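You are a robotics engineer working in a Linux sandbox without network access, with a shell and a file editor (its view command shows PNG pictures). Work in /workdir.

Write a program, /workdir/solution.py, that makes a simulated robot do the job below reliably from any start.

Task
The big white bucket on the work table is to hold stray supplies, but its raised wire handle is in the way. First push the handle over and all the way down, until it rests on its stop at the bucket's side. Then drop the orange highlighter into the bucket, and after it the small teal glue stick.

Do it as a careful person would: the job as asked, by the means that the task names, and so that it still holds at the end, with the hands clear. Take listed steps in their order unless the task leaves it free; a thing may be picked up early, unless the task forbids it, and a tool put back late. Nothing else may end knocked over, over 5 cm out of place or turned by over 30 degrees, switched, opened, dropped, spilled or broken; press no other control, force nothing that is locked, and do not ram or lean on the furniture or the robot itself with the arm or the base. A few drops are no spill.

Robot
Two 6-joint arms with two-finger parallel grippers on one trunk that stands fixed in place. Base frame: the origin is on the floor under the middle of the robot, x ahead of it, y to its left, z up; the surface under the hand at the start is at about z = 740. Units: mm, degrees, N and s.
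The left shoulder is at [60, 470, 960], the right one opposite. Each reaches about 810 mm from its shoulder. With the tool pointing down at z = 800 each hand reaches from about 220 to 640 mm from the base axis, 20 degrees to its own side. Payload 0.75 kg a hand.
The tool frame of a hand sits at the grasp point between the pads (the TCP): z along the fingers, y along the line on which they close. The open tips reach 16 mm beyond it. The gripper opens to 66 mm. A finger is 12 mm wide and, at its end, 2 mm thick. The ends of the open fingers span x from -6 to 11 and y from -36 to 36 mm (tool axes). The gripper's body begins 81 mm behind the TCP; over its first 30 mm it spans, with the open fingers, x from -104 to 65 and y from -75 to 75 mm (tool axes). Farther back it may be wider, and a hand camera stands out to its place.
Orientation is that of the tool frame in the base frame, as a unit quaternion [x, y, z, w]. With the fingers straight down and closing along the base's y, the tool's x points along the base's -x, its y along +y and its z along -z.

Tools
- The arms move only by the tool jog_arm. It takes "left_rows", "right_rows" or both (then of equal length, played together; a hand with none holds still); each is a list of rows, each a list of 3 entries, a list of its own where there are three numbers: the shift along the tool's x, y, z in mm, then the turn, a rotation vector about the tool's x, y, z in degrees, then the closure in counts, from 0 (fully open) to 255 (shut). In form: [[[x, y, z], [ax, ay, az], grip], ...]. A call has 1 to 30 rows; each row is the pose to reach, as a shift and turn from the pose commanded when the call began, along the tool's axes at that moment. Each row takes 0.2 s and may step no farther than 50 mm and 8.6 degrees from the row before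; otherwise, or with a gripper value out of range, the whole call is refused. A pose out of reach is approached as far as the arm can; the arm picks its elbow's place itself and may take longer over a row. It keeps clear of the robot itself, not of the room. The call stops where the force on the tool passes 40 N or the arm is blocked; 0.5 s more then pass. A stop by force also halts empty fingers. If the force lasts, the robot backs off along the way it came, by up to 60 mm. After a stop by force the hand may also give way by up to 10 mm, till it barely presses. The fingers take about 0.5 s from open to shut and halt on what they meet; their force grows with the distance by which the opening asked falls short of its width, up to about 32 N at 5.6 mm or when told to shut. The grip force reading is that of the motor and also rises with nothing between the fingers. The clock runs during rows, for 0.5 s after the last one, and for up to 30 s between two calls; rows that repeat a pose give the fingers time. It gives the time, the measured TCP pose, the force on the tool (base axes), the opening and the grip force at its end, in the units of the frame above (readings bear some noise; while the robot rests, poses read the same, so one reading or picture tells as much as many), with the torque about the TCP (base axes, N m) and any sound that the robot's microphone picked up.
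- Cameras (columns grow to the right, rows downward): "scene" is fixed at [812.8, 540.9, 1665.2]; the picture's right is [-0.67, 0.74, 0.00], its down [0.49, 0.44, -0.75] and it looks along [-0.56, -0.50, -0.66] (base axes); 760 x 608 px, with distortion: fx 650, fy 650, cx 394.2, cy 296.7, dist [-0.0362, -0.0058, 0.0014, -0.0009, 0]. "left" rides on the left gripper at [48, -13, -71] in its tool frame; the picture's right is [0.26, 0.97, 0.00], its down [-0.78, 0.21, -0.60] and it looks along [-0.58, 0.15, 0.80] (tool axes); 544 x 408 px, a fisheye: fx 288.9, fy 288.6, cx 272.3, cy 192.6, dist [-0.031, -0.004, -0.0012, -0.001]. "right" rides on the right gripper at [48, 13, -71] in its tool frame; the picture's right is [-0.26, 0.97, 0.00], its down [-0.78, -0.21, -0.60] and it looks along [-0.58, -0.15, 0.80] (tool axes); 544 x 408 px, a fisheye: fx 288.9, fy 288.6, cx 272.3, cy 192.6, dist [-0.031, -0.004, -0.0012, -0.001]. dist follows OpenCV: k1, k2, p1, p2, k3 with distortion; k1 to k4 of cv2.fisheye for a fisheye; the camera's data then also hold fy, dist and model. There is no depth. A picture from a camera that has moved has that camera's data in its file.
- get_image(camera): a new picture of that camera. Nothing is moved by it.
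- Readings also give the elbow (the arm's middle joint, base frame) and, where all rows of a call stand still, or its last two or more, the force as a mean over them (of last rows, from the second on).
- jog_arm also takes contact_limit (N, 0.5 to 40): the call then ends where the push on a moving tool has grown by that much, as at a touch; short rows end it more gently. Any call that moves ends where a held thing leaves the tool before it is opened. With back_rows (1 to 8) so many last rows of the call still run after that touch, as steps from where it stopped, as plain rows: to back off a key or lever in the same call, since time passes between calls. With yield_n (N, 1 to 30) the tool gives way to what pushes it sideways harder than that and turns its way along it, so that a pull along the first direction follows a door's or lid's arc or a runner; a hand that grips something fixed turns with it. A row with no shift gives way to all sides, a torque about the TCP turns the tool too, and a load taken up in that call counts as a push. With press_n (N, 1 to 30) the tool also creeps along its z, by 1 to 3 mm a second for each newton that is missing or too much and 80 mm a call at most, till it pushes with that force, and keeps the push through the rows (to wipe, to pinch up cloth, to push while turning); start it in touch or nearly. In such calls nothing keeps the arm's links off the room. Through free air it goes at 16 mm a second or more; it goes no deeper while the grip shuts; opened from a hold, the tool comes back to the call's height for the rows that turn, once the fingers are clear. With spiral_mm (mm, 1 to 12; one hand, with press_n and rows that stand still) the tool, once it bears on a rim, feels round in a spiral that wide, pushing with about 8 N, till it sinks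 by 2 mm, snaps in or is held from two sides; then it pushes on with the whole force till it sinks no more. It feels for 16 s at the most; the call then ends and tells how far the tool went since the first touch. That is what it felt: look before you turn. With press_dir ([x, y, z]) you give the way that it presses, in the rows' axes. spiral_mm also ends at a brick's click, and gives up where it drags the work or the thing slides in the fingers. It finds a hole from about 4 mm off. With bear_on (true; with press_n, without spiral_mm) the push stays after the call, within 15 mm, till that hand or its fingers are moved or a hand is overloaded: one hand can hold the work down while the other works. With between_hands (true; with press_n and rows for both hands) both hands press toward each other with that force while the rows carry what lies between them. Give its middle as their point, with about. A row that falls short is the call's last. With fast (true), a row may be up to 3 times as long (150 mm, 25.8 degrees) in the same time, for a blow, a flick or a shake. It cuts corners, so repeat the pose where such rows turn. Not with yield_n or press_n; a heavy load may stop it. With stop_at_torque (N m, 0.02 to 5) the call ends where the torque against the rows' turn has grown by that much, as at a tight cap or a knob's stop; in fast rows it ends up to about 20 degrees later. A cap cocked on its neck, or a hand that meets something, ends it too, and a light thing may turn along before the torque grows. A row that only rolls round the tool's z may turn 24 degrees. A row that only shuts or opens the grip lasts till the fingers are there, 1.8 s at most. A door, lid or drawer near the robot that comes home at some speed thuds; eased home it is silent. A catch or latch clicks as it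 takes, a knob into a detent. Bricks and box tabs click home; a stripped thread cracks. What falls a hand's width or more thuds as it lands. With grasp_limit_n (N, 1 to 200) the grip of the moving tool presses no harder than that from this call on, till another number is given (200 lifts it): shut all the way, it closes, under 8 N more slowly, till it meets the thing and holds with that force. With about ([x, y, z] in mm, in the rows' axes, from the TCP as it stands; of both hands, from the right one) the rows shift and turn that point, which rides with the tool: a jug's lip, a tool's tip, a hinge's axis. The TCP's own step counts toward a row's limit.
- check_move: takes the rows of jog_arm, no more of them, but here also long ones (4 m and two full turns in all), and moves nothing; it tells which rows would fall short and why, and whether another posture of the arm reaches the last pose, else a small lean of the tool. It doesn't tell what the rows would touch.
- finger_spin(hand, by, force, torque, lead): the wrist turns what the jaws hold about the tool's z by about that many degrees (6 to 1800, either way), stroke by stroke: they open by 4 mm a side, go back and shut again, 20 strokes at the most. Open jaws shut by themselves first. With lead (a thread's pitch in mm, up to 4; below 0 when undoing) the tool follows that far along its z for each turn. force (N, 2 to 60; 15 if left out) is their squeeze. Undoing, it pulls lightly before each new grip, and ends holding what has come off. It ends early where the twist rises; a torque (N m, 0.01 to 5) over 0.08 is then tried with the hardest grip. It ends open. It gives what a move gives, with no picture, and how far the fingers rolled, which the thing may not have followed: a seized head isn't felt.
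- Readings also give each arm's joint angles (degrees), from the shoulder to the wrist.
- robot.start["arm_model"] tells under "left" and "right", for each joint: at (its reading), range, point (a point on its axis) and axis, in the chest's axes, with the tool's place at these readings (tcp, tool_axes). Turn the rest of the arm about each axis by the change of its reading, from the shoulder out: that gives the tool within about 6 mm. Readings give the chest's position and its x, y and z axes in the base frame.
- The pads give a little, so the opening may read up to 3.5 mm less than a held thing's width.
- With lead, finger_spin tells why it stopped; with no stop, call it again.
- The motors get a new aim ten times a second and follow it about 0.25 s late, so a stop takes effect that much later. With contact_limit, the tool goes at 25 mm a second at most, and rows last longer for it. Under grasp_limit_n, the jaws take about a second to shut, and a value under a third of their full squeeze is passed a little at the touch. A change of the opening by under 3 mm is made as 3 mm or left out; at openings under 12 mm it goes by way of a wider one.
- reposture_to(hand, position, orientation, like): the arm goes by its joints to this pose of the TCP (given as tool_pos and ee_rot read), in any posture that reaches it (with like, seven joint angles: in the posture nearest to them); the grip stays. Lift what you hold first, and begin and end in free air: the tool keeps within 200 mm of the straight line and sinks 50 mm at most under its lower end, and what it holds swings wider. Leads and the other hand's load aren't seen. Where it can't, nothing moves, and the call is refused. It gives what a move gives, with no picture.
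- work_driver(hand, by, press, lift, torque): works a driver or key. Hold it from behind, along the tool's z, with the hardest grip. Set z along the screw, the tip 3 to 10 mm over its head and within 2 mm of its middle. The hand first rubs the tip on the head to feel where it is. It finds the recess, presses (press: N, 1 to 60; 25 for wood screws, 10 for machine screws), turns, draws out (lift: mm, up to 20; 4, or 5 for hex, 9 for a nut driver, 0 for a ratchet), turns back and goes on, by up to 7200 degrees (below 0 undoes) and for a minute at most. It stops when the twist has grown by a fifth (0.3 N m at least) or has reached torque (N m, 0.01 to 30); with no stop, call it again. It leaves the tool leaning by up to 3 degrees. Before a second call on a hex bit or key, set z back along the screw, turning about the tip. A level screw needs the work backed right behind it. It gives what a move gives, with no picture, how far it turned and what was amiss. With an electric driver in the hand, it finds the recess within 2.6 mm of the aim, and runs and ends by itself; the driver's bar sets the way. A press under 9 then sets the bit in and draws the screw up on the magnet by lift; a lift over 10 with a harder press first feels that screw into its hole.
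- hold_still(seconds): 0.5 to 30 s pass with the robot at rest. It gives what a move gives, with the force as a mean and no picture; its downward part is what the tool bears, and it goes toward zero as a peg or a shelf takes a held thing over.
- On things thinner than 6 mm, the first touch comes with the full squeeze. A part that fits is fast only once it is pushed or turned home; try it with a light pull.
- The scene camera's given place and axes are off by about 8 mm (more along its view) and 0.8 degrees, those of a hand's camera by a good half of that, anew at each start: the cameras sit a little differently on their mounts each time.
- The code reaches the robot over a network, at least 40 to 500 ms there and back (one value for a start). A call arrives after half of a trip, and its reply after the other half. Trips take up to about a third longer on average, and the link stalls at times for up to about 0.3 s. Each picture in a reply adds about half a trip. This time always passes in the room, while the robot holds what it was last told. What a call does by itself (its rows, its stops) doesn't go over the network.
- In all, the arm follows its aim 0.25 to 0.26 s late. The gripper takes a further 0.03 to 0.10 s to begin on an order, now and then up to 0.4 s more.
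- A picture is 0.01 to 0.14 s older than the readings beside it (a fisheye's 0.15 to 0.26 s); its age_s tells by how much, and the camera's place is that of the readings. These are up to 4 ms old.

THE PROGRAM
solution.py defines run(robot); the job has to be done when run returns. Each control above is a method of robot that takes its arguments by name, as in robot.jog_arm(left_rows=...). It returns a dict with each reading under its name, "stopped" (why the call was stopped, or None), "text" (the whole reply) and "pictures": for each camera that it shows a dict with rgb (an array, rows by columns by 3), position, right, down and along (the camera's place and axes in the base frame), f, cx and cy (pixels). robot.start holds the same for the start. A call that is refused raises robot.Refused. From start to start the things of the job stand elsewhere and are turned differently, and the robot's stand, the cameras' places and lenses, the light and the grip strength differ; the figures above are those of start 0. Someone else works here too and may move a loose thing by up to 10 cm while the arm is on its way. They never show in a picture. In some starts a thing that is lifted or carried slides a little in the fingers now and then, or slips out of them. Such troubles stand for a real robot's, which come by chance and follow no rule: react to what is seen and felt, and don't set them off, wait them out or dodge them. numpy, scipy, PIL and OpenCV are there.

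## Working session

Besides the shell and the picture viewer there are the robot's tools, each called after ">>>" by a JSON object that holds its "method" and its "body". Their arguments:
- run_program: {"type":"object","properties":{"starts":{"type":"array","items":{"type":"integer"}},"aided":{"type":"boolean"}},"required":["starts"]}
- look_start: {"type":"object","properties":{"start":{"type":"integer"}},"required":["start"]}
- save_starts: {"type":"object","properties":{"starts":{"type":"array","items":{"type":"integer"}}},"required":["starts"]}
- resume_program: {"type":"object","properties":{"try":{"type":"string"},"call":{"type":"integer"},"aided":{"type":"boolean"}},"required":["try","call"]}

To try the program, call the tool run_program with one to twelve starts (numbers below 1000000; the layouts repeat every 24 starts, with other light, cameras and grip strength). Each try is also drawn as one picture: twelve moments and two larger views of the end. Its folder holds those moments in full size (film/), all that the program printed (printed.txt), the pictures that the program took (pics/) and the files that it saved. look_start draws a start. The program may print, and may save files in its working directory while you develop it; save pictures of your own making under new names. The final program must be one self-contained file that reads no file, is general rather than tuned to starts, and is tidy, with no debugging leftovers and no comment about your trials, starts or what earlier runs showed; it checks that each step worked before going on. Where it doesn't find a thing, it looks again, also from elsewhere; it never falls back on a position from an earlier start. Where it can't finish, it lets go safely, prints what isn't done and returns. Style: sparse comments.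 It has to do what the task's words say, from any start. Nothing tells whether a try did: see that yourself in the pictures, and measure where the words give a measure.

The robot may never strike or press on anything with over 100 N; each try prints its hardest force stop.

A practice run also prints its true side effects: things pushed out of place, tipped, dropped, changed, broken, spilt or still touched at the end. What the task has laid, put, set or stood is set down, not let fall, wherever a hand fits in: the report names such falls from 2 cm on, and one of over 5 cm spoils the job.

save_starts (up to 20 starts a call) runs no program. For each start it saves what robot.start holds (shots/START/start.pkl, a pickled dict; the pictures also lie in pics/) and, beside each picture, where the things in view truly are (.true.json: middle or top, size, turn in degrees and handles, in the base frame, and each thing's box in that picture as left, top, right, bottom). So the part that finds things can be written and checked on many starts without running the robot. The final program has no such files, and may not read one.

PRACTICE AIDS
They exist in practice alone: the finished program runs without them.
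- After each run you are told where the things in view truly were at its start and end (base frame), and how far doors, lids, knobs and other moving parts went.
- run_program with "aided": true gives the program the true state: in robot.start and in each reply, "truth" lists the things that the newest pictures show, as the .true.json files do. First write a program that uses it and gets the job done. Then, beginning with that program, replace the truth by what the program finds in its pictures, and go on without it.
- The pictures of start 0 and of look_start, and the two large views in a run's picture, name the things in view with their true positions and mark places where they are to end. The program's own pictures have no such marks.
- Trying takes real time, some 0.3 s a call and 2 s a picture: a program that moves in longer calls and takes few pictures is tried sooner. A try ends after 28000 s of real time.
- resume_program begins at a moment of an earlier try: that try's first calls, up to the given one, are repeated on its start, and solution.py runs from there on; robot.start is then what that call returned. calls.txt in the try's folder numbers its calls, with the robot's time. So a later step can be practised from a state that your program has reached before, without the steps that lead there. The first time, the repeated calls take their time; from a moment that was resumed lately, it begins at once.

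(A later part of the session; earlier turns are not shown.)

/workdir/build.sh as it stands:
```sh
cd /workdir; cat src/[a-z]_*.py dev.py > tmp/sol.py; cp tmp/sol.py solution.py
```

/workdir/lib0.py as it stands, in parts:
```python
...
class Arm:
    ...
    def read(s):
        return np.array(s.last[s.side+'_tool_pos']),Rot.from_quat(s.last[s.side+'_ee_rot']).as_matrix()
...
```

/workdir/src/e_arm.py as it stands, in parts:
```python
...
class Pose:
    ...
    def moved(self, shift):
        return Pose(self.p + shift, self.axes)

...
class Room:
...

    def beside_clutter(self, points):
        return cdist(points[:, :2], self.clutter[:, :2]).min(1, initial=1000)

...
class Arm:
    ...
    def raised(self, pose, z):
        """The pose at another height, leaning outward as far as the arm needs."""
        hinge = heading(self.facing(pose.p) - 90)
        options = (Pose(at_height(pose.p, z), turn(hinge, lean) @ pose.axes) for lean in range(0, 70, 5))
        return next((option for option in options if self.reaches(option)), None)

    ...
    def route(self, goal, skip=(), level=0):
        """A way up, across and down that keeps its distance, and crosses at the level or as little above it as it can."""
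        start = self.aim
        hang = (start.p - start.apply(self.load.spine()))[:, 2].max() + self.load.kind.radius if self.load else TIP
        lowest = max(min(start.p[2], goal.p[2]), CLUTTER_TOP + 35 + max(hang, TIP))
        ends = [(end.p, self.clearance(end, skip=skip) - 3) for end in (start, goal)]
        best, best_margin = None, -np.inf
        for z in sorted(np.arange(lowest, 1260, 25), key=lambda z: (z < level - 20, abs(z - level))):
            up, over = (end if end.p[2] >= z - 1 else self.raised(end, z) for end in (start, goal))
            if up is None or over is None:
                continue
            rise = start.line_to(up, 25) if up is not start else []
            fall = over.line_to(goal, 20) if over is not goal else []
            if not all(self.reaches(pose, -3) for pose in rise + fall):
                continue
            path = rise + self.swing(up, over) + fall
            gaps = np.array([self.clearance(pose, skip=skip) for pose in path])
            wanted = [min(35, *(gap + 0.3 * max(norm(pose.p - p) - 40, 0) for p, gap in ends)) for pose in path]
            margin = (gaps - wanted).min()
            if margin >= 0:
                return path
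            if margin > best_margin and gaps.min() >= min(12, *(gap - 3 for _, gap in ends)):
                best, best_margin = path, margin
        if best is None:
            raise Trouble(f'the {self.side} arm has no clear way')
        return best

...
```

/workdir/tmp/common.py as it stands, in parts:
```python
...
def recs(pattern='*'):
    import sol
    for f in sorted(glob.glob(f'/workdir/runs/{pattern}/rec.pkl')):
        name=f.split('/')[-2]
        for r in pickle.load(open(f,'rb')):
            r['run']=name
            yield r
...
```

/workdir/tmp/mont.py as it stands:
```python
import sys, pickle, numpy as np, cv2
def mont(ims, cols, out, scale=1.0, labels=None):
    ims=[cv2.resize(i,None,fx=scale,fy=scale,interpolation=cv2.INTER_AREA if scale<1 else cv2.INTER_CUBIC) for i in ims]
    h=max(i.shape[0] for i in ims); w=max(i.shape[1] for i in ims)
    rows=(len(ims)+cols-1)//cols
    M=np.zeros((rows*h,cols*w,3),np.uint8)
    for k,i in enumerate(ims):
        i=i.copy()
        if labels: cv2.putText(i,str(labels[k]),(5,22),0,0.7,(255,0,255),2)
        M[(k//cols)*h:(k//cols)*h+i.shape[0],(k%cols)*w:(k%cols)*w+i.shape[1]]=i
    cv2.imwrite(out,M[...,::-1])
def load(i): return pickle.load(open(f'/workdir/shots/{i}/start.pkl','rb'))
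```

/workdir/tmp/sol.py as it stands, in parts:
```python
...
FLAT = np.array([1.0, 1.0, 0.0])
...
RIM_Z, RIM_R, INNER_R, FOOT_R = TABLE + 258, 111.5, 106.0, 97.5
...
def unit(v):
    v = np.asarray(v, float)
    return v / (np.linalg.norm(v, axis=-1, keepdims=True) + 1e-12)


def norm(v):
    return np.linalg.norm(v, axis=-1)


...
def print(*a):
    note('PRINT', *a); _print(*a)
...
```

```bash
cd /workdir && cat tmp/common.py tmp/mock.py tmp/t18.py tmp/t19.py tmp/pics.py; ls runs
```

```text
from mont import *; import json, time
def truth(i):
    T={}
    for c in ['scene','left','right']:
        for o in json.load(open(f'/workdir/shots/{i}/pics/000_{c}.true.json'))['things']: T[o['name']]=o
    return T
def view(s,c):
    import sol
    return sol.View(s['pictures'][c]) if c=='scene' else sol.View(s['pictures'][c],sol.read_pose(s,c),s[c+'_width'])
import glob, os
def recs(pattern='*'):
    import sol
    for f in sorted(glob.glob(f'/workdir/runs/{pattern}/rec.pkl')):
        name=f.split('/')[-2]
        for r in pickle.load(open(f,'rb')):
            r['run']=name
            yield r
def rview(r):
    import sol
    pic=dict(r['pic']); pic['rgb']=cv2.imdecode(pic['rgb'],1); c=r['cam']
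    return sol.View(pic) if c=='scene' else sol.View(pic,sol.read_pose(r['read'],c),r['read'][c+'_width'])
def side_view(r):
    return r['cam']!='scene' and r['read'][r['cam']+'_tool_pos'][2]>1120
from common import *; import sol
from scipy.spatial.transform import Rotation as R
np.set_printoptions(precision=0,suppress=True,linewidth=200)
class Mock:
    class Refused(Exception): pass
    def __init__(s,st): s.start=st; s.r={k:v for k,v in st.items()}; s.r.update(stopped=None,text=''); s.rows=0; s.trace=[]
    def jog_arm(s,**kw):
        for side in ('left','right'):
            rows=kw.get(side+'_rows')
            if not rows: continue
            P=sol.read_pose(s.r,side); prev=(np.zeros(3),R.identity())
            for sh,rv,g in rows:
                q=R.from_rotvec(rv,degrees=True)
                assert np.linalg.norm(np.array(sh)-prev[0])<=50 and np.degrees((prev[1].inv()*q).magnitude())<=8.6,'row too long'
                prev=(np.array(sh),q); s.trace.append((side,sol.Pose(P.apply(np.array(sh)),P.axes@q.as_matrix())))
            s.r=dict(s.r); s.r[side+'_tool_pos']=s.trace[-1][1].p; s.r[side+'_ee_rot']=R.from_matrix(s.trace[-1][1].axes).as_quat()
            s.r[side+'_width']=max(66*(1-g/255),getattr(s,'hold',0)); s.rows+=len(rows)
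        return s.r
from mock import *
st=load(0); rng=np.random.default_rng(1)
H,G=sol.HIGHLIGHTER,sol.GLUE_STICK
bad=0;n=0
for rep in range(3):
  for i in range(24):
    T=truth(i); c=np.array(T['gesso bucket']['centre'])*[1,1,0]
    for kind in (H,G):
        h=sol.Thing(H,np.array(T['highlighter']['centre']),sol.heading(T['highlighter']['yaw'])); g=sol.Thing(G,np.array(T['glue stick']['centre']),sol.UP)
        t=h if kind is H else g
        if rep:
            for _ in range(100):
                p=t.centre+rng.uniform(50,100)*sol.heading(rng.uniform(0,360))
                if p[0]>200 and sol.norm((p-c)*sol.FLAT)>170 and (kind is G or sol.norm((p-g.centre)*sol.FLAT)>70): break
            t.centre=p
            if rep==2 and kind is G: t.centre[2]=752.3; t.axis=sol.heading(rng.uniform(0,360))
        m=Mock(st); j=sol.Job(m); j.room.bucket=c; j.room.things={H:h,G:g} if kind is H else {G:g}
        t0=time.time(); n+=1
        try:
            arm,grasp=j.choose_arm(t); sc=max(s for s,_ in j.grasps(arm,t))
            lk=j.lookout(arm,t.centre,(grasp[0],arm.facing(t.centre)),(930,980,1040))
            P=sol.grasp_pose(t,grasp)
            j.park(j.other(arm)); arm.travel(lk or P.moved(90*sol.UP)); arm.set_width(t.gape); arm.travel(sol.Pose(sol.at_height(P.p,t.top+46),P.axes),[kind]); arm.slide(P)
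            m.hold=2*kind.radius-1; arm.set_width(0); arm.load=sol.Thing(kind,P.local(t.centre),t.axis@P.axes); del j.room.things[kind]; arm.back_off(90*sol.UP)
            d=j.drop_pose(arm,arm.load)
            if d: j.check_bucket=lambda a:None; j.drop(arm,d)
            vis=arm.sees(lk,t.spine()).mean() if lk else -1
            if rep==0 or sc<15 or vis<1: print(rep,i,kind.name[:4],t.centre[:2],'S' if t.standing else int(sol.bearing(t.axis)),arm.side,np.array(grasp),'score %.0f gap %.0f'%(sc,arm.clearance(P,t.gape) ),'look',lk and (lk.p-t.centre),vis,'drop',d and (d.p-c,int(np.degrees(np.arccos(-d.axes[2,2])))),'%.1fs'%(time.time()-t0))
        except sol.Trouble as e: bad+=1; print(rep,i,kind.name[:4],t.centre[:2],'S' if t.standing else int(sol.bearing(t.axis)),'TROUBLE',e)
print(bad,n)
from mock import *
st=load(0); H,G=sol.HIGHLIGHTER,sol.GLUE_STICK
c=np.array([449,-88,0.]); t=sol.Thing(H,np.array([396,108,748.]),sol.heading(-59)); g=sol.Thing(G,np.array([209,269,788.]),sol.UP)
m=Mock(st); j=sol.Job(m); j.room.bucket=c; j.room.things={H:t,G:g}; kind=H
print(sorted(j.grasps(j.left,g),reverse=True)[:3])
arm,grasp=j.choose_arm(t); P=sol.grasp_pose(t,grasp); print(grasp)
lk=j.lookout(arm,t.centre,(grasp[0],arm.facing(t.centre)),(930,980,1040))
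j.park(j.other(arm)); arm.travel(lk); arm.set_width(t.gape); arm.travel(sol.Pose(sol.at_height(P.p,t.top+46),P.axes),[kind]); arm.slide(P)
m.hold=16; arm.set_width(0); arm.load=sol.Thing(kind,P.local(t.centre),t.axis@P.axes); del j.room.things[kind]; arm.back_off(90*sol.UP)
d=j.drop_pose(arm,arm.load); print(arm.aim.p,arm.clearance(arm.aim),d.p,arm.clearance(d),arm.angles(d))
hang = sol.norm(arm.load.spine()).max() + arm.load.kind.radius
hover = arm.raised(d, 998 + 25 + hang) or arm.raised(d, 998 + 70); print(hover.p,arm.angles(hover),arm.clearance(hover))
for z in range(1000,1200,25):
    up=arm.raised(arm.aim,z); over=hover if z<hover.p[2] else arm.raised(hover,z)
    if up is None or over is None: print(z,up,over); continue
    rise=arm.aim.line_to(up,25); print(z,[arm.reaches(p,-3) for p in rise].count(False),np.array([arm.clearance(p) for p in rise+arm.swing(up,over)]))
import sys, glob, cv2, os, numpy as np
sys.path.insert(0,'/workdir/tmp')
from mont import mont
run=sys.argv[1]; sel=sys.argv[2:] 
fs=sorted(glob.glob(f'/workdir/runs/{run}/pics/*.png'))
if sel and sel[0]=='hand': fs=[f for f in fs if 'scene' not in f]
elif sel and sel[0]=='scene': fs=[f for f in fs if 'scene' in f]
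elif sel: fs=[f for f in fs if str(int(os.path.basename(f)[:3])) in sel]
ims=[cv2.resize(cv2.imread(f)[...,::-1],(544,408)) for f in fs]
n=len(ims); cols=2 if n<=4 else 3 if n<=9 else 4 if n<=16 else 5
mont(ims,cols,'/workdir/tmp/m.png',min(1,1600/(544*cols)),[os.path.basename(f)[:-4] for f in fs])
003_start22
004_start0
004_start11
004_start13
004_start19
004_start4
004_start8
005_start0
006_start1
006_start12
006_start17
006_start18
006_start2
006_start7
007_start12
```

```bash
cd /workdir && python - <<'E'
p='src/e_arm.py'; s=open(p).read()
old=s[s.index("        for z in sorted(np.arange(lowest, 1260, 25)"):s.index("            if up is None or over is None:")]
new='''        levels = sorted(np.arange(lowest, 1260, 25), key=lambda z: (z < level - 20, abs(z - level)))
        for berth, z in itertools.product((0, 60), levels):
            up, over = (end if end.p[2] >= z - 1 else self.raised(end.moved(berth * self.room.outward(end.p)), z)
                        for end in (start, goal))
'''
s=s.replace(old,new)
s=s.replace('''    def beside_clutter(self, points):''','''    def outward(self, point):
        """The direction away from the bucket, for a point beside it."""
        offset = np.zeros(3) if self.bucket is None else (point - self.bucket) * FLAT
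        return unit(offset) * (norm(offset) > RIM_R and point[2] < RIM_Z)

    def beside_clutter(self, points):''')
open(p,'w').write(s)
E
sh build.sh && cd tmp && time python t18.py 2>&1 | tail -70
```

```text
0 0 oran [387. 173.] 169 left [349.   0. -10.   0.] score 28 gap 35 look [ 29.  -6. 182.] 1.0 drop None 0.9s
0 0 teal [385. 270.] S left [-32.   0.   0.   0.] score 35 gap 277 look [-77.  47. 142.] 1.0 drop None 0.5s
0 1 oran [ 367. -115.] 38 right [38.  0.  0.  0.] score 33 gap 33 look [-39. -31. 182.] 1.0 drop (array([  0.,   0., 973.]), 0) 1.0s
0 1 teal [436.  45.] S right [54. 20.  0.  0.] score 28 gap 125 look [-53. -73. 142.] 1.0 drop (array([  8.,   3., 973.]), 0) 0.4s
0 2 oran [304. 123.] -21 right [-21.   0. -20.   0.] score 20 gap 81 look [-34. -83. 182.] 1.0 drop (array([ -3.,  -1., 973.]), 10) 0.7s
0 2 teal [336. 251.] S left [-38.   0.   0.   0.] score 35 gap 186 look [-39.  31. 142.] 1.0 drop None 0.6s
0 3 oran [265. 173.] -133 left [-133.    0.    0.  -39.] score 27 gap 36 look [  7.   7. 182.] 1.0 drop (array([ -18.,   30., 1023.]), 40) 1.1s
0 3 teal [338. 309.] S left [-30.   0.   0.   0.] score 35 gap 185 look [-78.  45. 142.] 1.0 drop (array([  -9.,   16., 1043.]), 50) 0.6s
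0 4 oran [296. 211.] -79 left [101.   0.   0.   0.] score 32 gap 56 look [ 10. -49. 182.] 1.0 drop None 0.9s
0 4 teal [354.  87.] S right [62. 20.  0.  0.] score 29 gap 71 look [-42. -80. 142.] 1.0 drop (array([  7.,   5., 973.]), 0) 0.5s
0 5 oran [315. 105.] 127 left [307.   0.   0.   0.] score 35 gap 49 look [-30.  40. 182.] 1.0 drop (array([ -18.,   26., 1043.]), 50) 0.9s
0 5 teal [315. 364.] S left [-23.   0.   0.   0.] score 35 gap 140 look [-46.  19. 142.] 1.0 drop (array([ -25.,   36., 1043.]), 50) 0.6s
0 6 oran [377. 120.] 66 right [66. 40.  0.  0.] score 24 gap 34 look [-37. -82. 182.] 1.0 drop (array([  5.,   3., 973.]), 0) 0.8s
0 6 teal [326. 250.] S left [-40.   0.   0.   0.] score 35 gap 168 look [-39.  32. 142.] 1.0 drop (array([ -23.,   40., 1043.]), 60) 0.6s
0 7 oran [289. 159.] 14 left [ 14. -12.   0.   0.] score 31 gap 37 look [-10.  -2. 182.] 1.0 drop (array([  -4.,    6., 1043.]), 50) 1.1s
0 7 teal [220. 245.] S left [-175.   10.    0.    0.] score 30 gap 35 look [ 50.   5. 142.] 1.0 drop (array([  -9.,   13., 1043.]), 50) 0.6s
0 8 oran [375.  60.] 121 right [121.  12.  10.   0.] score 24 gap 86 look [-46. -77. 182.] 1.0 drop (array([  0.,   0., 973.]), 10) 0.7s
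0 8 teal [450. 203.] S left [-34.   0.   0.   0.] score 35 gap 198 look [-74.  51. 142.] 1.0 drop None 0.5s
0 9 oran [ 316. -105.] 106 right [106.   0.   0.   0.] score 34 gap 111 look [  3. -10. 182.] 1.0 drop (array([  0.,   0., 973.]), 0) 1.2s
0 9 teal [427. 129.] S left [-43.   0.   0.   0.] score 35 gap 275 look [ -7.   7. 142.] 1.0 drop None 0.5s
0 10 oran [289.  48.] -8 right [-8.  0.  0.  0.] score 32 gap 79 look [-50.   7. 182.] 1.0 drop (array([  0.,   0., 973.]), 0) 1.1s
0 10 teal [388. 218.] S left [-38.   0.   0.   0.] score 35 gap 268 look [-40.  30. 142.] 1.0 drop None 0.5s
0 11 oran [363. -22.] 87 right [87.  0.  0.  0.] score 34 gap 76 look [ -5. -90. 182.] 1.0 drop (array([ -1.,  -1., 973.]), 10) 0.9s
0 11 teal [451. 272.] S left [-27.   0.   0.   0.] score 35 gap 280 look [-80.  41. 142.] 1.0 drop None 0.5s
0 12 oran [372. 160.] -59 left [-59.   0.   0. -20.] score 32 gap 39 look [-46.  77. 182.] 1.0 drop (array([ -11.,   15., 1043.]), 50) 0.9s
0 12 teal [209. 269.] S left [-173.   20.    0.    0.] score 15 gap 23 look [ 50.   6. 142.] 1.0 drop (array([  -7.,   10., 1043.]), 50) 0.7s
0 13 oran [277.  81.] 118 right [118.  12.   0.   0.] score 30 gap 51 look [ 42. -79. 182.] 1.0 drop (array([  2.,   1., 973.]), 0) 0.9s
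0 13 teal [434. 335.] S left [-20.   0.   0.   0.] score 35 gap 313 look [-47.  17. 142.] 1.0 drop (array([ -24.,   39., 1043.]), 60) 0.6s
0 14 oran [386. -43.] 65 right [65.  0.  0.  0.] score 35 gap 93 look [-38. -82. 182.] 1.0 drop (array([  0.,   0., 973.]), 0) 0.8s
0 14 teal [367. 249.] S left [-36.   0.   0.   0.] score 35 gap 244 look [-73.  53. 142.] 1.0 drop None 0.6s
0 15 oran [244. 135.] 142 right [322. -25. -10.  39.] score 14 gap 81 look [-15. -48. 182.] 1.0 drop (array([ 14.,  13., 973.]), 20) 0.7s
0 15 teal [381. 247.] S left [-35.   0.   0.   0.] score 35 gap 183 look [-74.  51. 142.] 1.0 drop (array([ -27.,   37., 1043.]), 60) 0.6s
0 16 oran [268.  78.] 92 right [ 92.   0.   0. -39.] score 17 gap 23 look [  3. -90. 182.] 1.0 drop (array([-37., -13., 998.]), 0) 0.9s
0 16 teal [332. 109.] S right [65. 30.  0.  0.] score 27 gap 122 look [-38. -81. 142.] 1.0 drop (array([  8.,   3., 973.]), 10) 0.5s
0 17 oran [468. 166.] -49 left [131. -12.   0.   0.] score 29 gap 69 look [  7.  -8. 182.] 1.0 drop (array([ -23.,   24., 1043.]), 50) 0.7s
0 17 teal [360. 341.] S left [-23.   0.   0.   0.] score 35 gap 216 look [-46.  20. 142.] 1.0 drop (array([ -13.,   13., 1043.]), 50) 0.5s
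0 18 oran [322. 102.] 172 right [352.   0. -20.   0.] score 22 gap 112 look [-37. -82. 182.] 1.0 drop (array([ -5.,  -3., 998.]), 20) 0.7s
0 18 teal [485. 182.] S left [-34.   0.   0.   0.] score 35 gap 138 look [-74.  50. 142.] 1.0 drop None 0.5s
0 19 oran [411.  81.] -118 right [ 62.  25.   0. -20.] score 26 gap 70 look [-42. -79. 182.] 1.0 drop (array([-16., -10., 998.]), 20) 0.7s
0 19 teal [343. 172.] S left [-46.   0.   0.   0.] score 35 gap 164 look [ -7.   7. 142.] 1.0 drop None 0.5s
0 20 oran [266. 158.] 178 left [358.   0.   0.   0.] score 34 gap 36 look [-90.   3. 182.] 1.0 drop (array([  -4.,    5., 1043.]), 50) 1.0s
0 20 teal [332. 362.] S left [-22.   0.   0.   0.] score 35 gap 172 look [-46.  18. 142.] 1.0 drop (array([ -12.,   14., 1043.]), 50) 0.6s
0 21 oran [281. 163.] 138 left [318.   0.   0.   0.] score 35 gap 43 look [ -7.   7. 182.] 1.0 drop (array([  -3.,    4., 1023.]), 40) 0.9s
0 21 teal [436. 259.] S left [-29.   0.   0.   0.] score 35 gap 110 look [-78.  44. 142.] 1.0 drop (array([  -9.,   12., 1023.]), 40) 0.6s
0 22 oran [217.  58.] -67 left [113.   0. -20. -39.] score 14 gap 35 look [-18.  47. 182.] 1.0 drop (array([ -17.,   34., 1043.]), 50) 1.0s
0 22 teal [256. 251.] S left [-48.   0.   0.   0.] score 35 gap 35 look [ -7.   7. 142.] 1.0 drop (array([ -20.,   39., 1043.]), 50) 0.6s
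0 23 oran [243. 156.] 162 left [342. -12.   0.  20.] score 27 gap 34 look [-10.   3. 182.] 1.0 drop (array([ -12.,   21., 1043.]), 50) 1.0s
0 23 teal [275. 266.] S left [-44.   0.   0.   0.] score 35 gap 75 look [ 22. -21. 142.] 1.0 drop (array([  -9.,   16., 1043.]), 50) 0.6s
1 15 oran [308. 138.] 142 right [322. -25. -20.  20.] score 11 gap 59 look [-34. -83. 182.] 1.0 drop (array([  4.,   5., 973.]), 10) 0.7s
2 1 teal [496.  44.] 87 right [ 88.  25.  20. -13.] score 14 gap 77 look [ -4. -90. 178.] 1.0 drop (array([ -5.,  -3., 973.]), 0) 0.5s
2 16 oran [251. 126.] 92 right [ 92.  40. -10. -39.] score -4 gap 20 look [  3. -90. 182.] 1.0 drop (array([-22.,  -4., 973.]), 0) 0.8s
0 144
real	2m1.442s
user	2m1.115s
sys	0m0.485s
```

>>> {"method": "run_program", "body": {"starts": [7,12,17,3], "aided": true}}

```text
start 7: the program ran to its end; ended at 270 s after 122 calls; force stops 0; side effects: none; picture: runs/008_start7/film.png
truly, at the start (base frame, mm): lower bucket bail middle [462.0, -109.0, 1086.0], turned to 120.0 degrees (shut 0.0, open 120.0); highlighter middle [289.0, 159.0, 748.0], turned 14.0 degrees; gesso bucket middle [462.0, -109.0, 869.0], turned 130.0 degrees; glue stick middle [220.0, 245.0, 788.0], turned -80.0 degrees
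truly, at the end (base frame, mm): lower bucket bail middle [567.0, -118.0, 894.0], turned to -0.0 degrees (shut 0.0, open 120.0); gesso bucket middle [480.0, -188.0, 869.0], turned 129.0 degrees; glue stick middle [431.0, -226.0, 757.0], turned -133.0 degrees; small spray bottle trigger middle [630.0, 524.0, 920.0], turned to -0.0 degrees (shut 0.0, open 20.0); gesso pot lid middle [460.0, 358.0, 789.0], turned -90.0 degrees; varnish pot lid middle [495.0, 460.0, 789.0], turned -90.0 degrees; gesso pot middle [460.0, 358.0, 766.0], turned -90.0 degrees; varnish pot middle [495.0, 460.0, 766.0], turned -90.0 degrees; wide brush middle [574.0, 328.0, 855.0], turned -130.0 degrees
truly, parts that move: lower bucket bail turns from 0 (shut) to 120 (open) degrees: 120 at the start, -0 to 120 on the way, -0 at the end; small spray bottle trigger turns from 0 (shut) to 20 (open) degrees: -0 at the start, -0 to -0 on the way, -0 at the end; softbox switch turns from -9 (shut) to 9 (open) degrees: 9 at the start, 9 to 9 on the way, 9 at the end
Looking again: the bucket has moved
Looking again: the teal glue stick is not where it was seen
Done

start 12: the program ran to its end; ended at 183 s after 90 calls; force stops 1, the hardest at 40 N; side effects: none; picture: runs/008_start12/film.png
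truly, at the start (base frame, mm): lower bucket bail middle [449.0, -88.0, 1086.0], turned to 120.0 degrees (shut 0.0, open 120.0); highlighter middle [372.0, 160.0, 748.0], turned -59.0 degrees; gesso bucket middle [449.0, -88.0, 869.0], turned -23.0 degrees; glue stick middle [209.0, 269.0, 788.0], turned -16.0 degrees; small spray bottle trigger middle [630.0, 524.0, 920.0], turned to -0.0 degrees (shut 0.0, open 20.0); varnish pot lid middle [495.0, 460.0, 789.0], turned -90.0 degrees; gesso pot lid middle [460.0, 358.0, 789.0], turned -90.0 degrees
truly, at the end (base frame, mm): lower bucket bail middle [406.0, -191.0, 894.0], turned to -0.0 degrees (shut 0.0, open 120.0); highlighter middle [416.0, -81.0, 752.0], turned -66.0 degrees; gesso bucket middle [449.0, -88.0, 869.0], turned -23.0 degrees; glue stick middle [511.0, -110.0, 757.0], turned 166.0 degrees; gesso pot lid middle [460.0, 358.0, 789.0], turned -90.0 degrees; varnish pot lid middle [495.0, 460.0, 789.0], turned -90.0 degrees; gesso pot middle [460.0, 358.0, 766.0], turned -90.0 degrees; varnish pot middle [495.0, 460.0, 766.0], turned -90.0 degrees; wide brush middle [574.0, 328.0, 855.0], turned -130.0 degrees
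truly, parts that move: lower bucket bail turns from 0 (shut) to 120 (open) degrees: 120 at the start, -0 to 120 on the way, -0 at the end; small spray bottle trigger turns from 0 (shut) to 20 (open) degrees: -0 at the start, -0 to -0 on the way, -0 at the end
Looking again: the left hand cannot get at the teal glue stick
Done

start 17: the program ran to its end; ended at 191 s after 94 calls; force stops 0; side effects: none; picture: runs/008_start17/film.png
truly, at the start (base frame, mm): lower bucket bail middle [565.0, -49.0, 1086.0], turned to 120.0 degrees (shut 0.0, open 120.0); highlighter middle [468.0, 166.0, 748.0], turned -49.0 degrees; gesso bucket middle [565.0, -49.0, 869.0], turned -83.0 degrees; glue stick middle [360.0, 341.0, 788.0], turned -79.0 degrees
truly, at the end (base frame, mm): lower bucket bail middle [455.0, -62.0, 894.0], turned to -0.0 degrees (shut 0.0, open 120.0); highlighter middle [618.0, -44.0, 752.0], turned -68.0 degrees; gesso bucket middle [565.0, -49.0, 869.0], turned -83.0 degrees; glue stick middle [562.0, -78.0, 757.0], turned -160.0 degrees
truly, parts that move: lower bucket bail turns from 0 (shut) to 120 (open) degrees: 120 at the start, -0 to 120 on the way, -0 at the end; softbox switch turns from -9 (shut) to 9 (open) degrees: 9 at the start, 9 to 9 on the way, 9 at the end
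Done

start 3: the program ran to its end; ended at 183 s after 96 calls; force stops 0; side effects: none; picture: runs/008_start3/film.png
truly, at the start (base frame, mm): lower bucket bail middle [418.0, -146.0, 1086.0], turned to 120.0 degrees (shut 0.0, open 120.0); highlighter middle [265.0, 173.0, 748.0], turned -133.0 degrees; gesso bucket middle [418.0, -146.0, 869.0], turned -171.0 degrees; glue stick middle [338.0, 309.0, 788.0], turned -171.0 degrees; small spray bottle trigger middle [630.0, 424.0, 920.0], turned to -0.0 degrees (shut 0.0, open 20.0); varnish pot lid middle [495.0, 360.0, 789.0], turned -90.0 degrees; sponge middle [485.0, 470.0, 756.0]
truly, at the end (base frame, mm): lower bucket bail middle [401.0, -35.0, 894.0], turned to -0.0 degrees (shut 0.0, open 120.0); highlighter middle [397.0, -157.0, 752.0], turned 82.0 degrees; gesso bucket middle [418.0, -145.0, 869.0], turned -171.0 degrees; glue stick middle [366.0, -179.0, 766.0], turned 65.0 degrees; small spray bottle trigger middle [630.0, 424.0, 920.0], turned to -0.0 degrees (shut 0.0, open 20.0); varnish pot lid middle [495.0, 360.0, 789.0], turned -90.0 degrees; sponge middle [485.0, 470.0, 756.0]
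truly, parts that move: lower bucket bail turns from 0 (shut) to 120 (open) degrees: 120 at the start, -0 to 120 on the way, -0 at the end; small spray bottle trigger turns from 0 (shut) to 20 (open) degrees: -0 at the start, -0 to -0 on the way, -0 at the end
Done
```

```bash
cd /workdir && for s in 7 12; do echo == $s; grep -v angles runs/008_start$s/log.txt | cut -c1-230; done; grep STOPPED runs/008_start12/log.txt
```

```text
== 7
[2 0s] study [476.09, -106.49, 0.0] 130.0 -26 0.96 [0.73]
[6 16s] study [464.76, -108.18, 0.0] 130.0 -40 0.88 [0.73, 0.68]
[6 16s] push right [464.76, -108.18, 0.0] 310.0 [417.08, -147.45, 1076.26] 48.13 [42.2, 10.26, 85.79, -0.38, 43.95, 0.58]
[10 29s] check [(0.53, [1.0, -0.0, 0.0]), (0.45, [-10.0, 1.0, 0.0])]
[21 52s] found [309.6 177.9 748.5] ax -167 L m0.87 err [20.6 18.9  0.5]
[24 62s] resight orange highlighter [302.6 166.  748.5] ax -170 L m0.91 err [13.6  7.   0.5]
[24 62s] grasp left [9.92, -12.0, 0.0, 0.0] 23
[29 70s] resight orange highlighter [297.2 162.  748.5] ax -171 L m0.94 err [8.2 3.  0.5]
[30 72s] first [1.21, 0.86, 0.1] [-3.52, 2.06, -4.9]
[30 72s] down [1.21, 0.86, 0.1] [-3.52, 2.06, -4.9]
[32 73s] resight orange highlighter [298.7 161.  748.5] ax -171 L m0.94 err [9.7 2.  0.5]
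[32 73s] offset [-0.08, -2.21, -0.4]
[33 76s] width 14.7
[39 88s] check [(0.86, [18.0, -81.0, 0.0]), (0.42, [25.0, -57.0, 0.0])]
[39 88s] PRINT Looking again: the bucket has moved
[48 107s] set down [288.7, 121.13, 756.0] [1.5, -4.63, -0.5]
[53 119s] found [299.7 134.6 748.5] ax -123 L m0.79 err [19.7 21.6  0.5]
[58 132s] resight orange highlighter [276.9 122.  748.5] ax 56 L m0.90 err [-3.1  9.   0.5]
[58 132s] grasp right [56.5, 25.0, -10.0, 19.5] 0
[62 138s] resight orange highlighter [284.4 124.9 748.5] ax 56 L m0.91 err [ 4.4 11.9  0.5]
[63 140s] first [-1.52, -3.26, 4.43] [-0.32, 4.53, -2.23]
[67 144s] down [1.98, 2.54, 4.53] [-8.33, -7.13, -20.53]
[69 146s] resight orange highlighter [288.3 128.5 748.5] ax 56 L m0.91 err [ 8.3 15.5  0.5]
[69 146s] offset [0.3, -1.91, 4.68]
[72 150s] width 15.7
[77 162s] check [(0.47, [0.0, -0.0, 0.0]), None]
[80 168s] TEXT heard: thud
[86 179s] found [235.3 264.3 788.5] ax 0 S m0.94 err [15.3 19.3  0.5]
[93 200s] resight teal glue stick None
[93 200s] PRINT Looking again: the teal glue stick is not where it was seen
[94 200s] found [235.6 264.  788.5] ax 0 S m0.95 err [15.6 19.   0.5]
[98 212s] resight teal glue stick [220.6 253.6 788.5] ax 0 S m0.80 err [0.6 8.6 0.5]
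[98 212s] grasp left [-173.41, 10.0, 0.0, 0.0] 0
[103 218s] resight teal glue stick [219.9 247.3 788.5] ax 0 S m0.78 err [-0.1  2.3  0.5]
[104 221s] first [2.57, -0.85, -0.1] [-2.47, 2.95, -4.5]
[104 221s] down [2.57, -0.85, -0.1] [-2.47, 2.95, -4.5]
[106 223s] resight teal glue stick [218.4 245.3 788.5] ax 0 S m0.88 err [-1.6  0.3  0.5]
[106 223s] offset [-3.92, 0.85, 0.05]
[107 225s] width 23.4
[113 240s] check [(0.77, [0.0, -0.0, 0.0]), None]
[115 244s] TEXT heard: thud
[122 270s] PRINT Done
[122 270s] cpu 16.44
== 12
[2 0s] study [457.33, -99.8, 0.0] 156.0 1 0.87 [0.72]
[6 6s] study [444.47, -96.94, 0.0] 156.0 39 0.84 [0.72, 0.71]
[6 6s] push left [444.47, -96.94, 0.0] 156.0 [419.59, -5.95, 1058.35] 47.14 [-56.27, 26.36, 78.25, 32.82, 18.72, -97.27]
[12 27s] check [(0.72, [-0.0, 0.0, 0.0]), None]
[25 56s] found [374.9 163.  748.5] ax 123 L m0.44 err [2.9 3.  0.5]
[29 64s] resight orange highlighter [378.8 154.3 748.5] ax 125 L m0.83 err [ 6.8 -5.7  0.5]
[29 64s] grasp left [304.62, 0.0, 0.0, -19.5] 104
[34 71s] resight orange highlighter [384.2 154.2 748.5] ax 125 L m0.82 err [12.2 -5.8  0.5]
[35 73s] first [-5.01, 1.07, 0.9] [1.18, -3.07, -3.4]
[37 75s] STOPPED stopped in row 1 (left hand): the force on the tool passed its limit at 40 N (the readings are from after the  [368.6, 170.3, 756.7] [7.1, -7.3, 4.9] 0.4 [44.2, 35.7, 0.0, 99.4, -0.1, 46.4, -12.9]
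[37 75s] down [-4.51, 0.07, 0.7] [0.0, 0.0, 0.0]
[39 76s] resight orange highlighter [389.6 151.1 748.5] ax 125 L m0.75 err [17.6 -8.9  0.5]
[39 76s] offset [-8.17, 6.6, 0.57]
[41 79s] width 14.6
[46 88s] check [(0.63, [0.0, 0.0, 0.0]), None]
[48 92s] TEXT heard: thud
[54 103s] found [229.2 248.7 788.5] ax 0 S m0.83 err [ 20.2 -20.3   0.5]
[59 121s] resight teal glue stick [190.7 267.5 788.5] ax 0 S m0.72 err [-18.3  -1.5   0.5]
[59 121s] grasp left None 0
[59 121s] PRINT Looking again: the left hand cannot get at the teal glue stick
[60 121s] found [228.9 249.1 788.5] ax 0 S m0.83 err [ 19.9 -19.9   0.5]
[64 132s] resight teal glue stick [212.8 279.  788.5] ax 0 S m0.60 err [ 3.8 10.   0.5]
[64 132s] grasp left [-6.35, -20.0, 0.0, 0.0] 297
[68 138s] resight teal glue stick [217.  272.9 788.5] ax 0 S m0.60 err [8.  3.9 0.5]
[69 140s] first [3.91, -2.06, 3.1] [-3.47, 3.06, -4.3]
[70 141s] down [-0.39, 0.24, -0.8] [-3.08, 2.82, -3.5]
[72 142s] resight teal glue stick [222.7 273.9 788.5] ax 0 S m0.53 err [13.7  4.9  0.5]
[72 142s] offset [-5.73, 1.25, -3.14]
[75 146s] width 24.0
[81 158s] check [(0.63, [0.0, -0.0, 0.0]), (0.42, [0.0, 14.0, 0.0])]
[83 162s] TEXT heard: thud, thud
[90 183s] PRINT Done
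[90 183s] cpu 13.62
[37 75s] STOPPED stopped in row 1 (left hand): the force on the tool passed its limit at 40 N (the readings are from after the  [368.6, 170.3, 756.7] [7.1, -7.3, 4.9] 0.4 [44.2, 35.7, 0.0, 99.4, -0.1, 46.4, -12.9]
```

View /workdir/runs/008_start7/film.png

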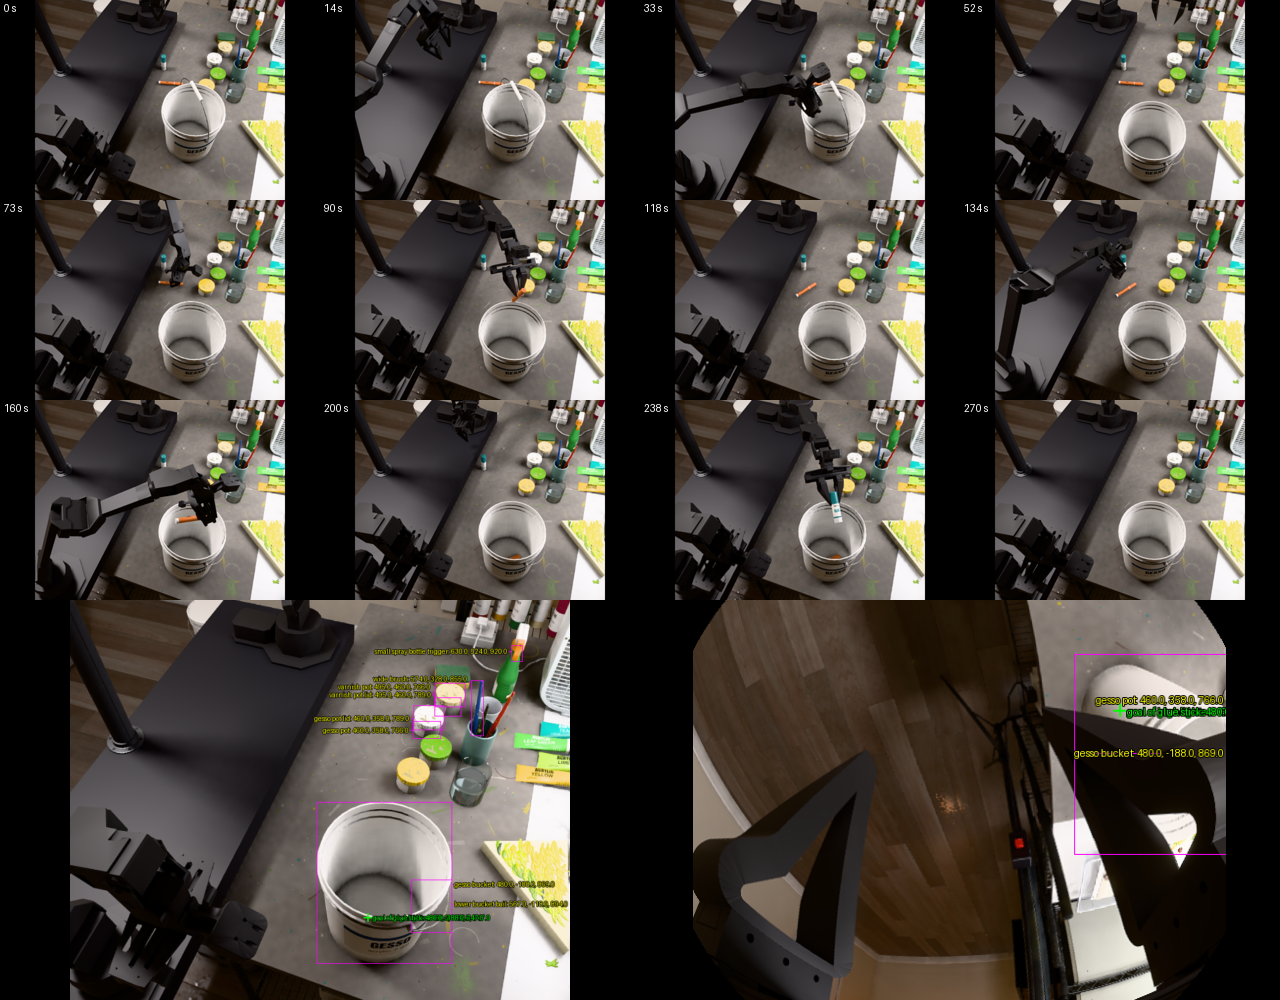

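```bash
cd /workdir && cat runs/008_start7/calls.txt | head -30 | cut -c1-200; grep angles runs/008_start7/log.txt | cut -c1-300; ls runs/008_start7/pics | head -40; cd tmp; python - <<'E'
from common import *
import sol
for r in recs('008_start7'):
    print(r['n'], r['cam'], r['truth']['gesso bucket']['centre'], r['truth'].get('lower bucket bail',{}).get('centre'))
    if r['n']>30: break
E
```

```text
1 0.2 s get_image
2 0.8 s get_image
3 7.9 s jog_arm
4 14.3 s jog_arm
5 15.5 s hold_still
6 15.8 s get_image
7 26.7 s jog_arm
8 27.1 s get_image
9 28.9 s hold_still
10 29.1 s get_image
11 31.8 s jog_arm
12 33.3 s jog_arm
13 34.5 s jog_arm
14 38.7 s jog_arm
15 40.2 s jog_arm
16 45.4 s jog_arm
17 50.4 s jog_arm
18 51.6 s hold_still
19 51.9 s get_image
20 52.3 s get_image
21 53.7 s get_image
22 60.9 s jog_arm
23 62.1 s hold_still
24 62.4 s get_image
25 64.8 s jog_arm
26 67.4 s jog_arm
27 68.4 s jog_arm
28 69.7 s hold_still
29 69.9 s get_image
30 72.0 s jog_arm
[20 52s] angles [0.78, 0.68, 0.4, 0.33, 0.3, 0.17, 0.21, 0.25, 0.23, 0.22, 0.26, 0.27, 0.23, 0.23, 0.23, 0.27, 0.16, 0.12, 0.16, 0.14, 0.13, 0.13, 0.13, 0.14, 0.12] [53.0, 57.0, 59.0, 59.0, 65.0, 65.0, 68.0, 75.0, 79.0, 85.0, 89.0, 91.0, 89.0, 90.0, 92.0, 93.0, 94.0, 94.0, 95.0, 95.0, 95.0, 95.0, 95
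000_left.json
000_left.png
000_right.json
000_right.png
000_scene.json
000_scene.png
001_scene.json
001_scene.png
002_scene.json
002_scene.png
008_right.json
008_right.png
011_scene.json
011_scene.png
013_right.json
013_right.png
026_left.json
026_left.png
027_scene.json
027_scene.png
028_scene.json
028_scene.png
032_left.json
032_left.png
038_left.json
038_left.png
042_left.json
042_left.png
048_scene.json
048_scene.png
050_left.json
050_left.png
051_scene.json
051_scene.png
068_scene.json
068_scene.png
074_right.json
074_right.png
079_right.json
079_right.png
1 scene [462.0, -109.0, 869.0] [462.0, -109.0, 1086.0]
2 scene [462.0, -109.0, 869.0] [462.0, -109.0, 1086.0]
6 right [462.0, -109.0, 869.0] [462.0, -109.0, 1086.0]
8 scene [462.0, -109.0, 869.0] [462.0, -109.0, 1086.0]
10 right [462.0, -109.0, 869.0] [462.0, -109.0, 1086.0]
19 left [481.0, -189.0, 869.0] [567.0, -119.0, 894.0]
20 scene [481.0, -189.0, 869.0] [567.0, -119.0, 894.0]
21 scene [481.0, -189.0, 869.0] [567.0, -119.0, 894.0]
24 left [481.0, -189.0, 869.0] [567.0, -119.0, 894.0]
29 left [481.0, -189.0, 869.0] [567.0, -119.0, 894.0]
32 left [481.0, -189.0, 869.0] [567.0, -119.0, 894.0]
```

```bash
cd /workdir && ls runs/008_start7 runs/008_start7/film; python tmp/pics.py 008_start7 8 11 13 26 27 28; sed -n 1,200p runs/008_start7/printed.txt
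```

```text
runs/008_start7:
calls.txt
film
film.png
log.txt
pics
printed.txt
rec.pkl
solution.py

runs/008_start7/film:
00_0s.png
01_14s.png
02_33s.png
03_52s.png
04_73s.png
05_90s.png
06_118s.png
07_134s.png
08_160s.png
09_200s.png
10_238s.png
11_270s.png
Looking again: the bucket has moved
Looking again: the teal glue stick is not where it was seen
Done
```

View /workdir/tmp/m.png

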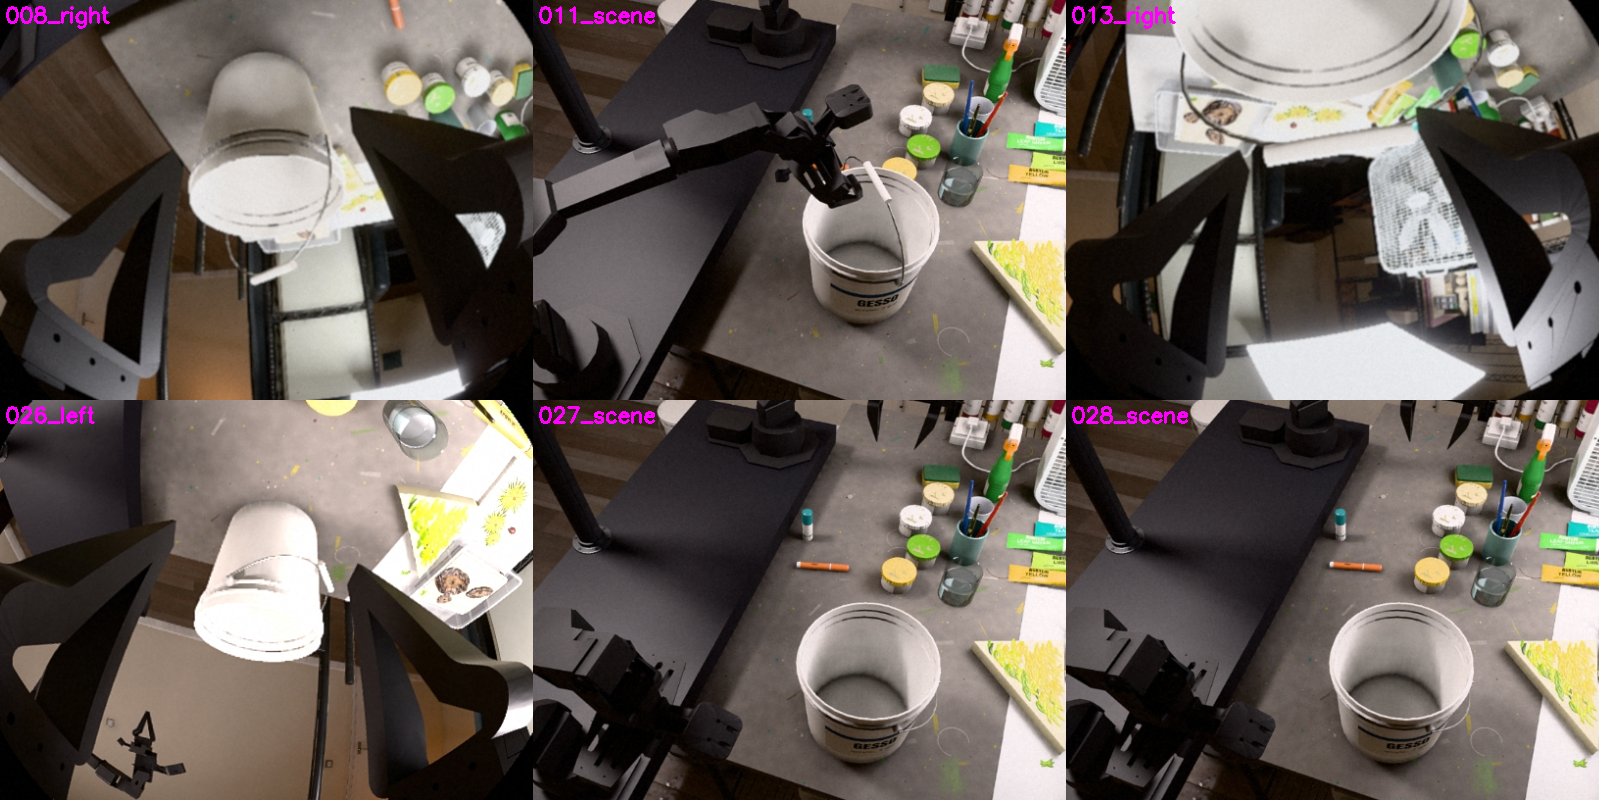

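```bash
cd /workdir && cat > solution.py <<'E'
def run(robot):
    print({k: v for k, v in robot.start.items() if k.endswith(('tool_pos', 'contact_force'))})
    robot.get_image(camera='scene')
E
```

```text
(no output)
```

>>> {"method": "resume_program", "body": {"try": "008_start7", "call": 15, "aided": true}}

```text
start 7: the program ran to its end; ended at 41 s after 1 calls; force stops 0; side effects: none; picture: runs/009_start7/film.png
truly, at the start (base frame, mm): lower bucket bail middle [462.0, -109.0, 1086.0], turned to 120.0 degrees (shut 0.0, open 120.0); highlighter middle [289.0, 159.0, 748.0], turned 14.0 degrees; gesso bucket middle [462.0, -109.0, 869.0], turned 130.0 degrees; glue stick middle [220.0, 245.0, 788.0], turned -80.0 degrees
truly, at the end (base frame, mm): lower bucket bail middle [567.0, -119.0, 894.0], turned to -0.0 degrees (shut 0.0, open 120.0); highlighter middle [289.0, 159.0, 748.0], turned 14.0 degrees; gesso bucket middle [481.0, -189.0, 869.0], turned 129.0 degrees; glue stick middle [220.0, 245.0, 788.0], turned -80.0 degrees; yellow paint pot lid middle [465.0, 170.0, 789.0], turned -90.0 degrees; small spray bottle trigger middle [630.0, 524.0, 920.0], turned to -0.0 degrees (shut 0.0, open 20.0); gesso pot lid middle [460.0, 358.0, 789.0], turned -90.0 degrees; varnish pot lid middle [495.0, 460.0, 789.0], turned -90.0 degrees; yellow paint pot middle [465.0, 170.0, 766.0], turned -90.0 degrees; rinsing jar middle [600.0, 180.0, 790.0], turned 0.0 degrees; gesso pot middle [460.0, 358.0, 766.0], turned -90.0 degrees; wide brush middle [574.0, 328.0, 855.0], turned -130.0 degrees; varnish pot middle [495.0, 460.0, 766.0], turned -90.0 degrees
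truly, parts that move: lower bucket bail turns from 0 (shut) to 120 (open) degrees: 120 at the start, -0 to 120 on the way, -0 at the end; small spray bottle trigger turns from 0 (shut) to 20 (open) degrees: -0 at the start, -0 to -0 on the way, -0 at the end
{'left_tool_pos': [291.2, 472.7, 1157.7], 'left_contact_force': [4.2, 0.1, 0.7], 'right_tool_pos': [491.6, -85.4, 1120.7], 'right_contact_force': [17.8, 16.0, 6.9]}
```

>>> {"method": "resume_program", "body": {"try": "008_start7", "call": 13, "aided": true}}

```text
start 7: the program ran to its end; ended at 35 s after 1 calls; force stops 0; side effects: none; picture: runs/010_start7/film.png
truly, at the start (base frame, mm): lower bucket bail middle [462.0, -109.0, 1086.0], turned to 120.0 degrees (shut 0.0, open 120.0); highlighter middle [289.0, 159.0, 748.0], turned 14.0 degrees; gesso bucket middle [462.0, -109.0, 869.0], turned 130.0 degrees; glue stick middle [220.0, 245.0, 788.0], turned -80.0 degrees
truly, at the end (base frame, mm): lower bucket bail middle [567.0, -119.0, 894.0], turned to -0.0 degrees (shut 0.0, open 120.0); highlighter middle [289.0, 159.0, 748.0], turned 14.0 degrees; gesso bucket middle [481.0, -189.0, 869.0], turned 129.0 degrees; glue stick middle [220.0, 245.0, 788.0], turned -80.0 degrees; small spray bottle trigger middle [630.0, 524.0, 920.0], turned to -0.0 degrees (shut 0.0, open 20.0); gesso pot lid middle [460.0, 358.0, 789.0], turned -90.0 degrees; varnish pot lid middle [495.0, 460.0, 789.0], turned -90.0 degrees; yellow paint pot lid middle [465.0, 170.0, 789.0], turned -90.0 degrees; yellow paint pot middle [465.0, 170.0, 766.0], turned -90.0 degrees; gesso pot middle [460.0, 358.0, 766.0], turned -90.0 degrees; wide brush middle [574.0, 328.0, 855.0], turned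 -130.0 degrees; varnish pot middle [495.0, 460.0, 766.0], turned -90.0 degrees
truly, parts that move: lower bucket bail turns from 0 (shut) to 120 (open) degrees: 120 at the start, -0 to 120 on the way, -0 at the end; small spray bottle trigger turns from 0 (shut) to 20 (open) degrees: -0 at the start, -0 to -0 on the way, -0 at the end
{'left_tool_pos': [291.4, 472.6, 1157.5], 'left_contact_force': [4.7, -0.1, 1.1], 'right_tool_pos': [417.1, -147.7, 1071.6], 'right_contact_force': [1.8, 2.9, -8.5]}
```

>>> {"method": "resume_program", "body": {"try": "008_start7", "call": 14, "aided": true}}

```text
start 7: the program ran to its end; ended at 39 s after 1 calls; force stops 0; side effects: none; picture: runs/011_start7/film.png
truly, at the start (base frame, mm): lower bucket bail middle [462.0, -109.0, 1086.0], turned to 120.0 degrees (shut 0.0, open 120.0); highlighter middle [289.0, 159.0, 748.0], turned 14.0 degrees; gesso bucket middle [462.0, -109.0, 869.0], turned 130.0 degrees; glue stick middle [220.0, 245.0, 788.0], turned -80.0 degrees
truly, at the end (base frame, mm): lower bucket bail middle [567.0, -119.0, 894.0], turned to -0.0 degrees (shut 0.0, open 120.0); highlighter middle [289.0, 159.0, 748.0], turned 14.0 degrees; gesso bucket middle [481.0, -189.0, 869.0], turned 129.0 degrees; glue stick middle [220.0, 245.0, 788.0], turned -80.0 degrees; yellow paint pot lid middle [465.0, 170.0, 789.0], turned -90.0 degrees; rinsing jar middle [600.0, 180.0, 790.0], turned 0.0 degrees; yellow paint pot middle [465.0, 170.0, 766.0], turned -90.0 degrees; small spray bottle trigger middle [630.0, 524.0, 920.0], turned to -0.0 degrees (shut 0.0, open 20.0); gesso pot lid middle [460.0, 358.0, 789.0], turned -90.0 degrees; varnish pot lid middle [495.0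, 460.0, 789.0], turned -90.0 degrees; small brush middle [590.0, 283.0, 855.0], turned -10.0 degrees; triangular painting middle [761.0, -17.0, 757.0], turned 0.0 degrees; green paint pot lid middle [500.0, 262.0, 789.0], turned -90.0 degrees; gesso pot middle [460.0, 358.0, 766.0], turned -90.0 degrees; wide brush middle [574.0, 328.0, 855.0], turned -130.0 degrees; varnish pot middle [495.0, 460.0, 766.0], turned -90.0 degrees
truly, parts that move: lower bucket bail turns from 0 (shut) to 120 (open) degrees: 120 at the start, -0 to 120 on the way, -0 at the end; small spray bottle trigger turns from 0 (shut) to 20 (open) degrees: -0 at the start, -0 to -0 on the way, -0 at the end
{'left_tool_pos': [291.3, 472.7, 1157.6], 'left_contact_force': [4.3, 0.1, 0.8], 'right_tool_pos': [513.9, -64.8, 1094.2], 'right_contact_force': [-17.3, -13.5, -9.6]}
```

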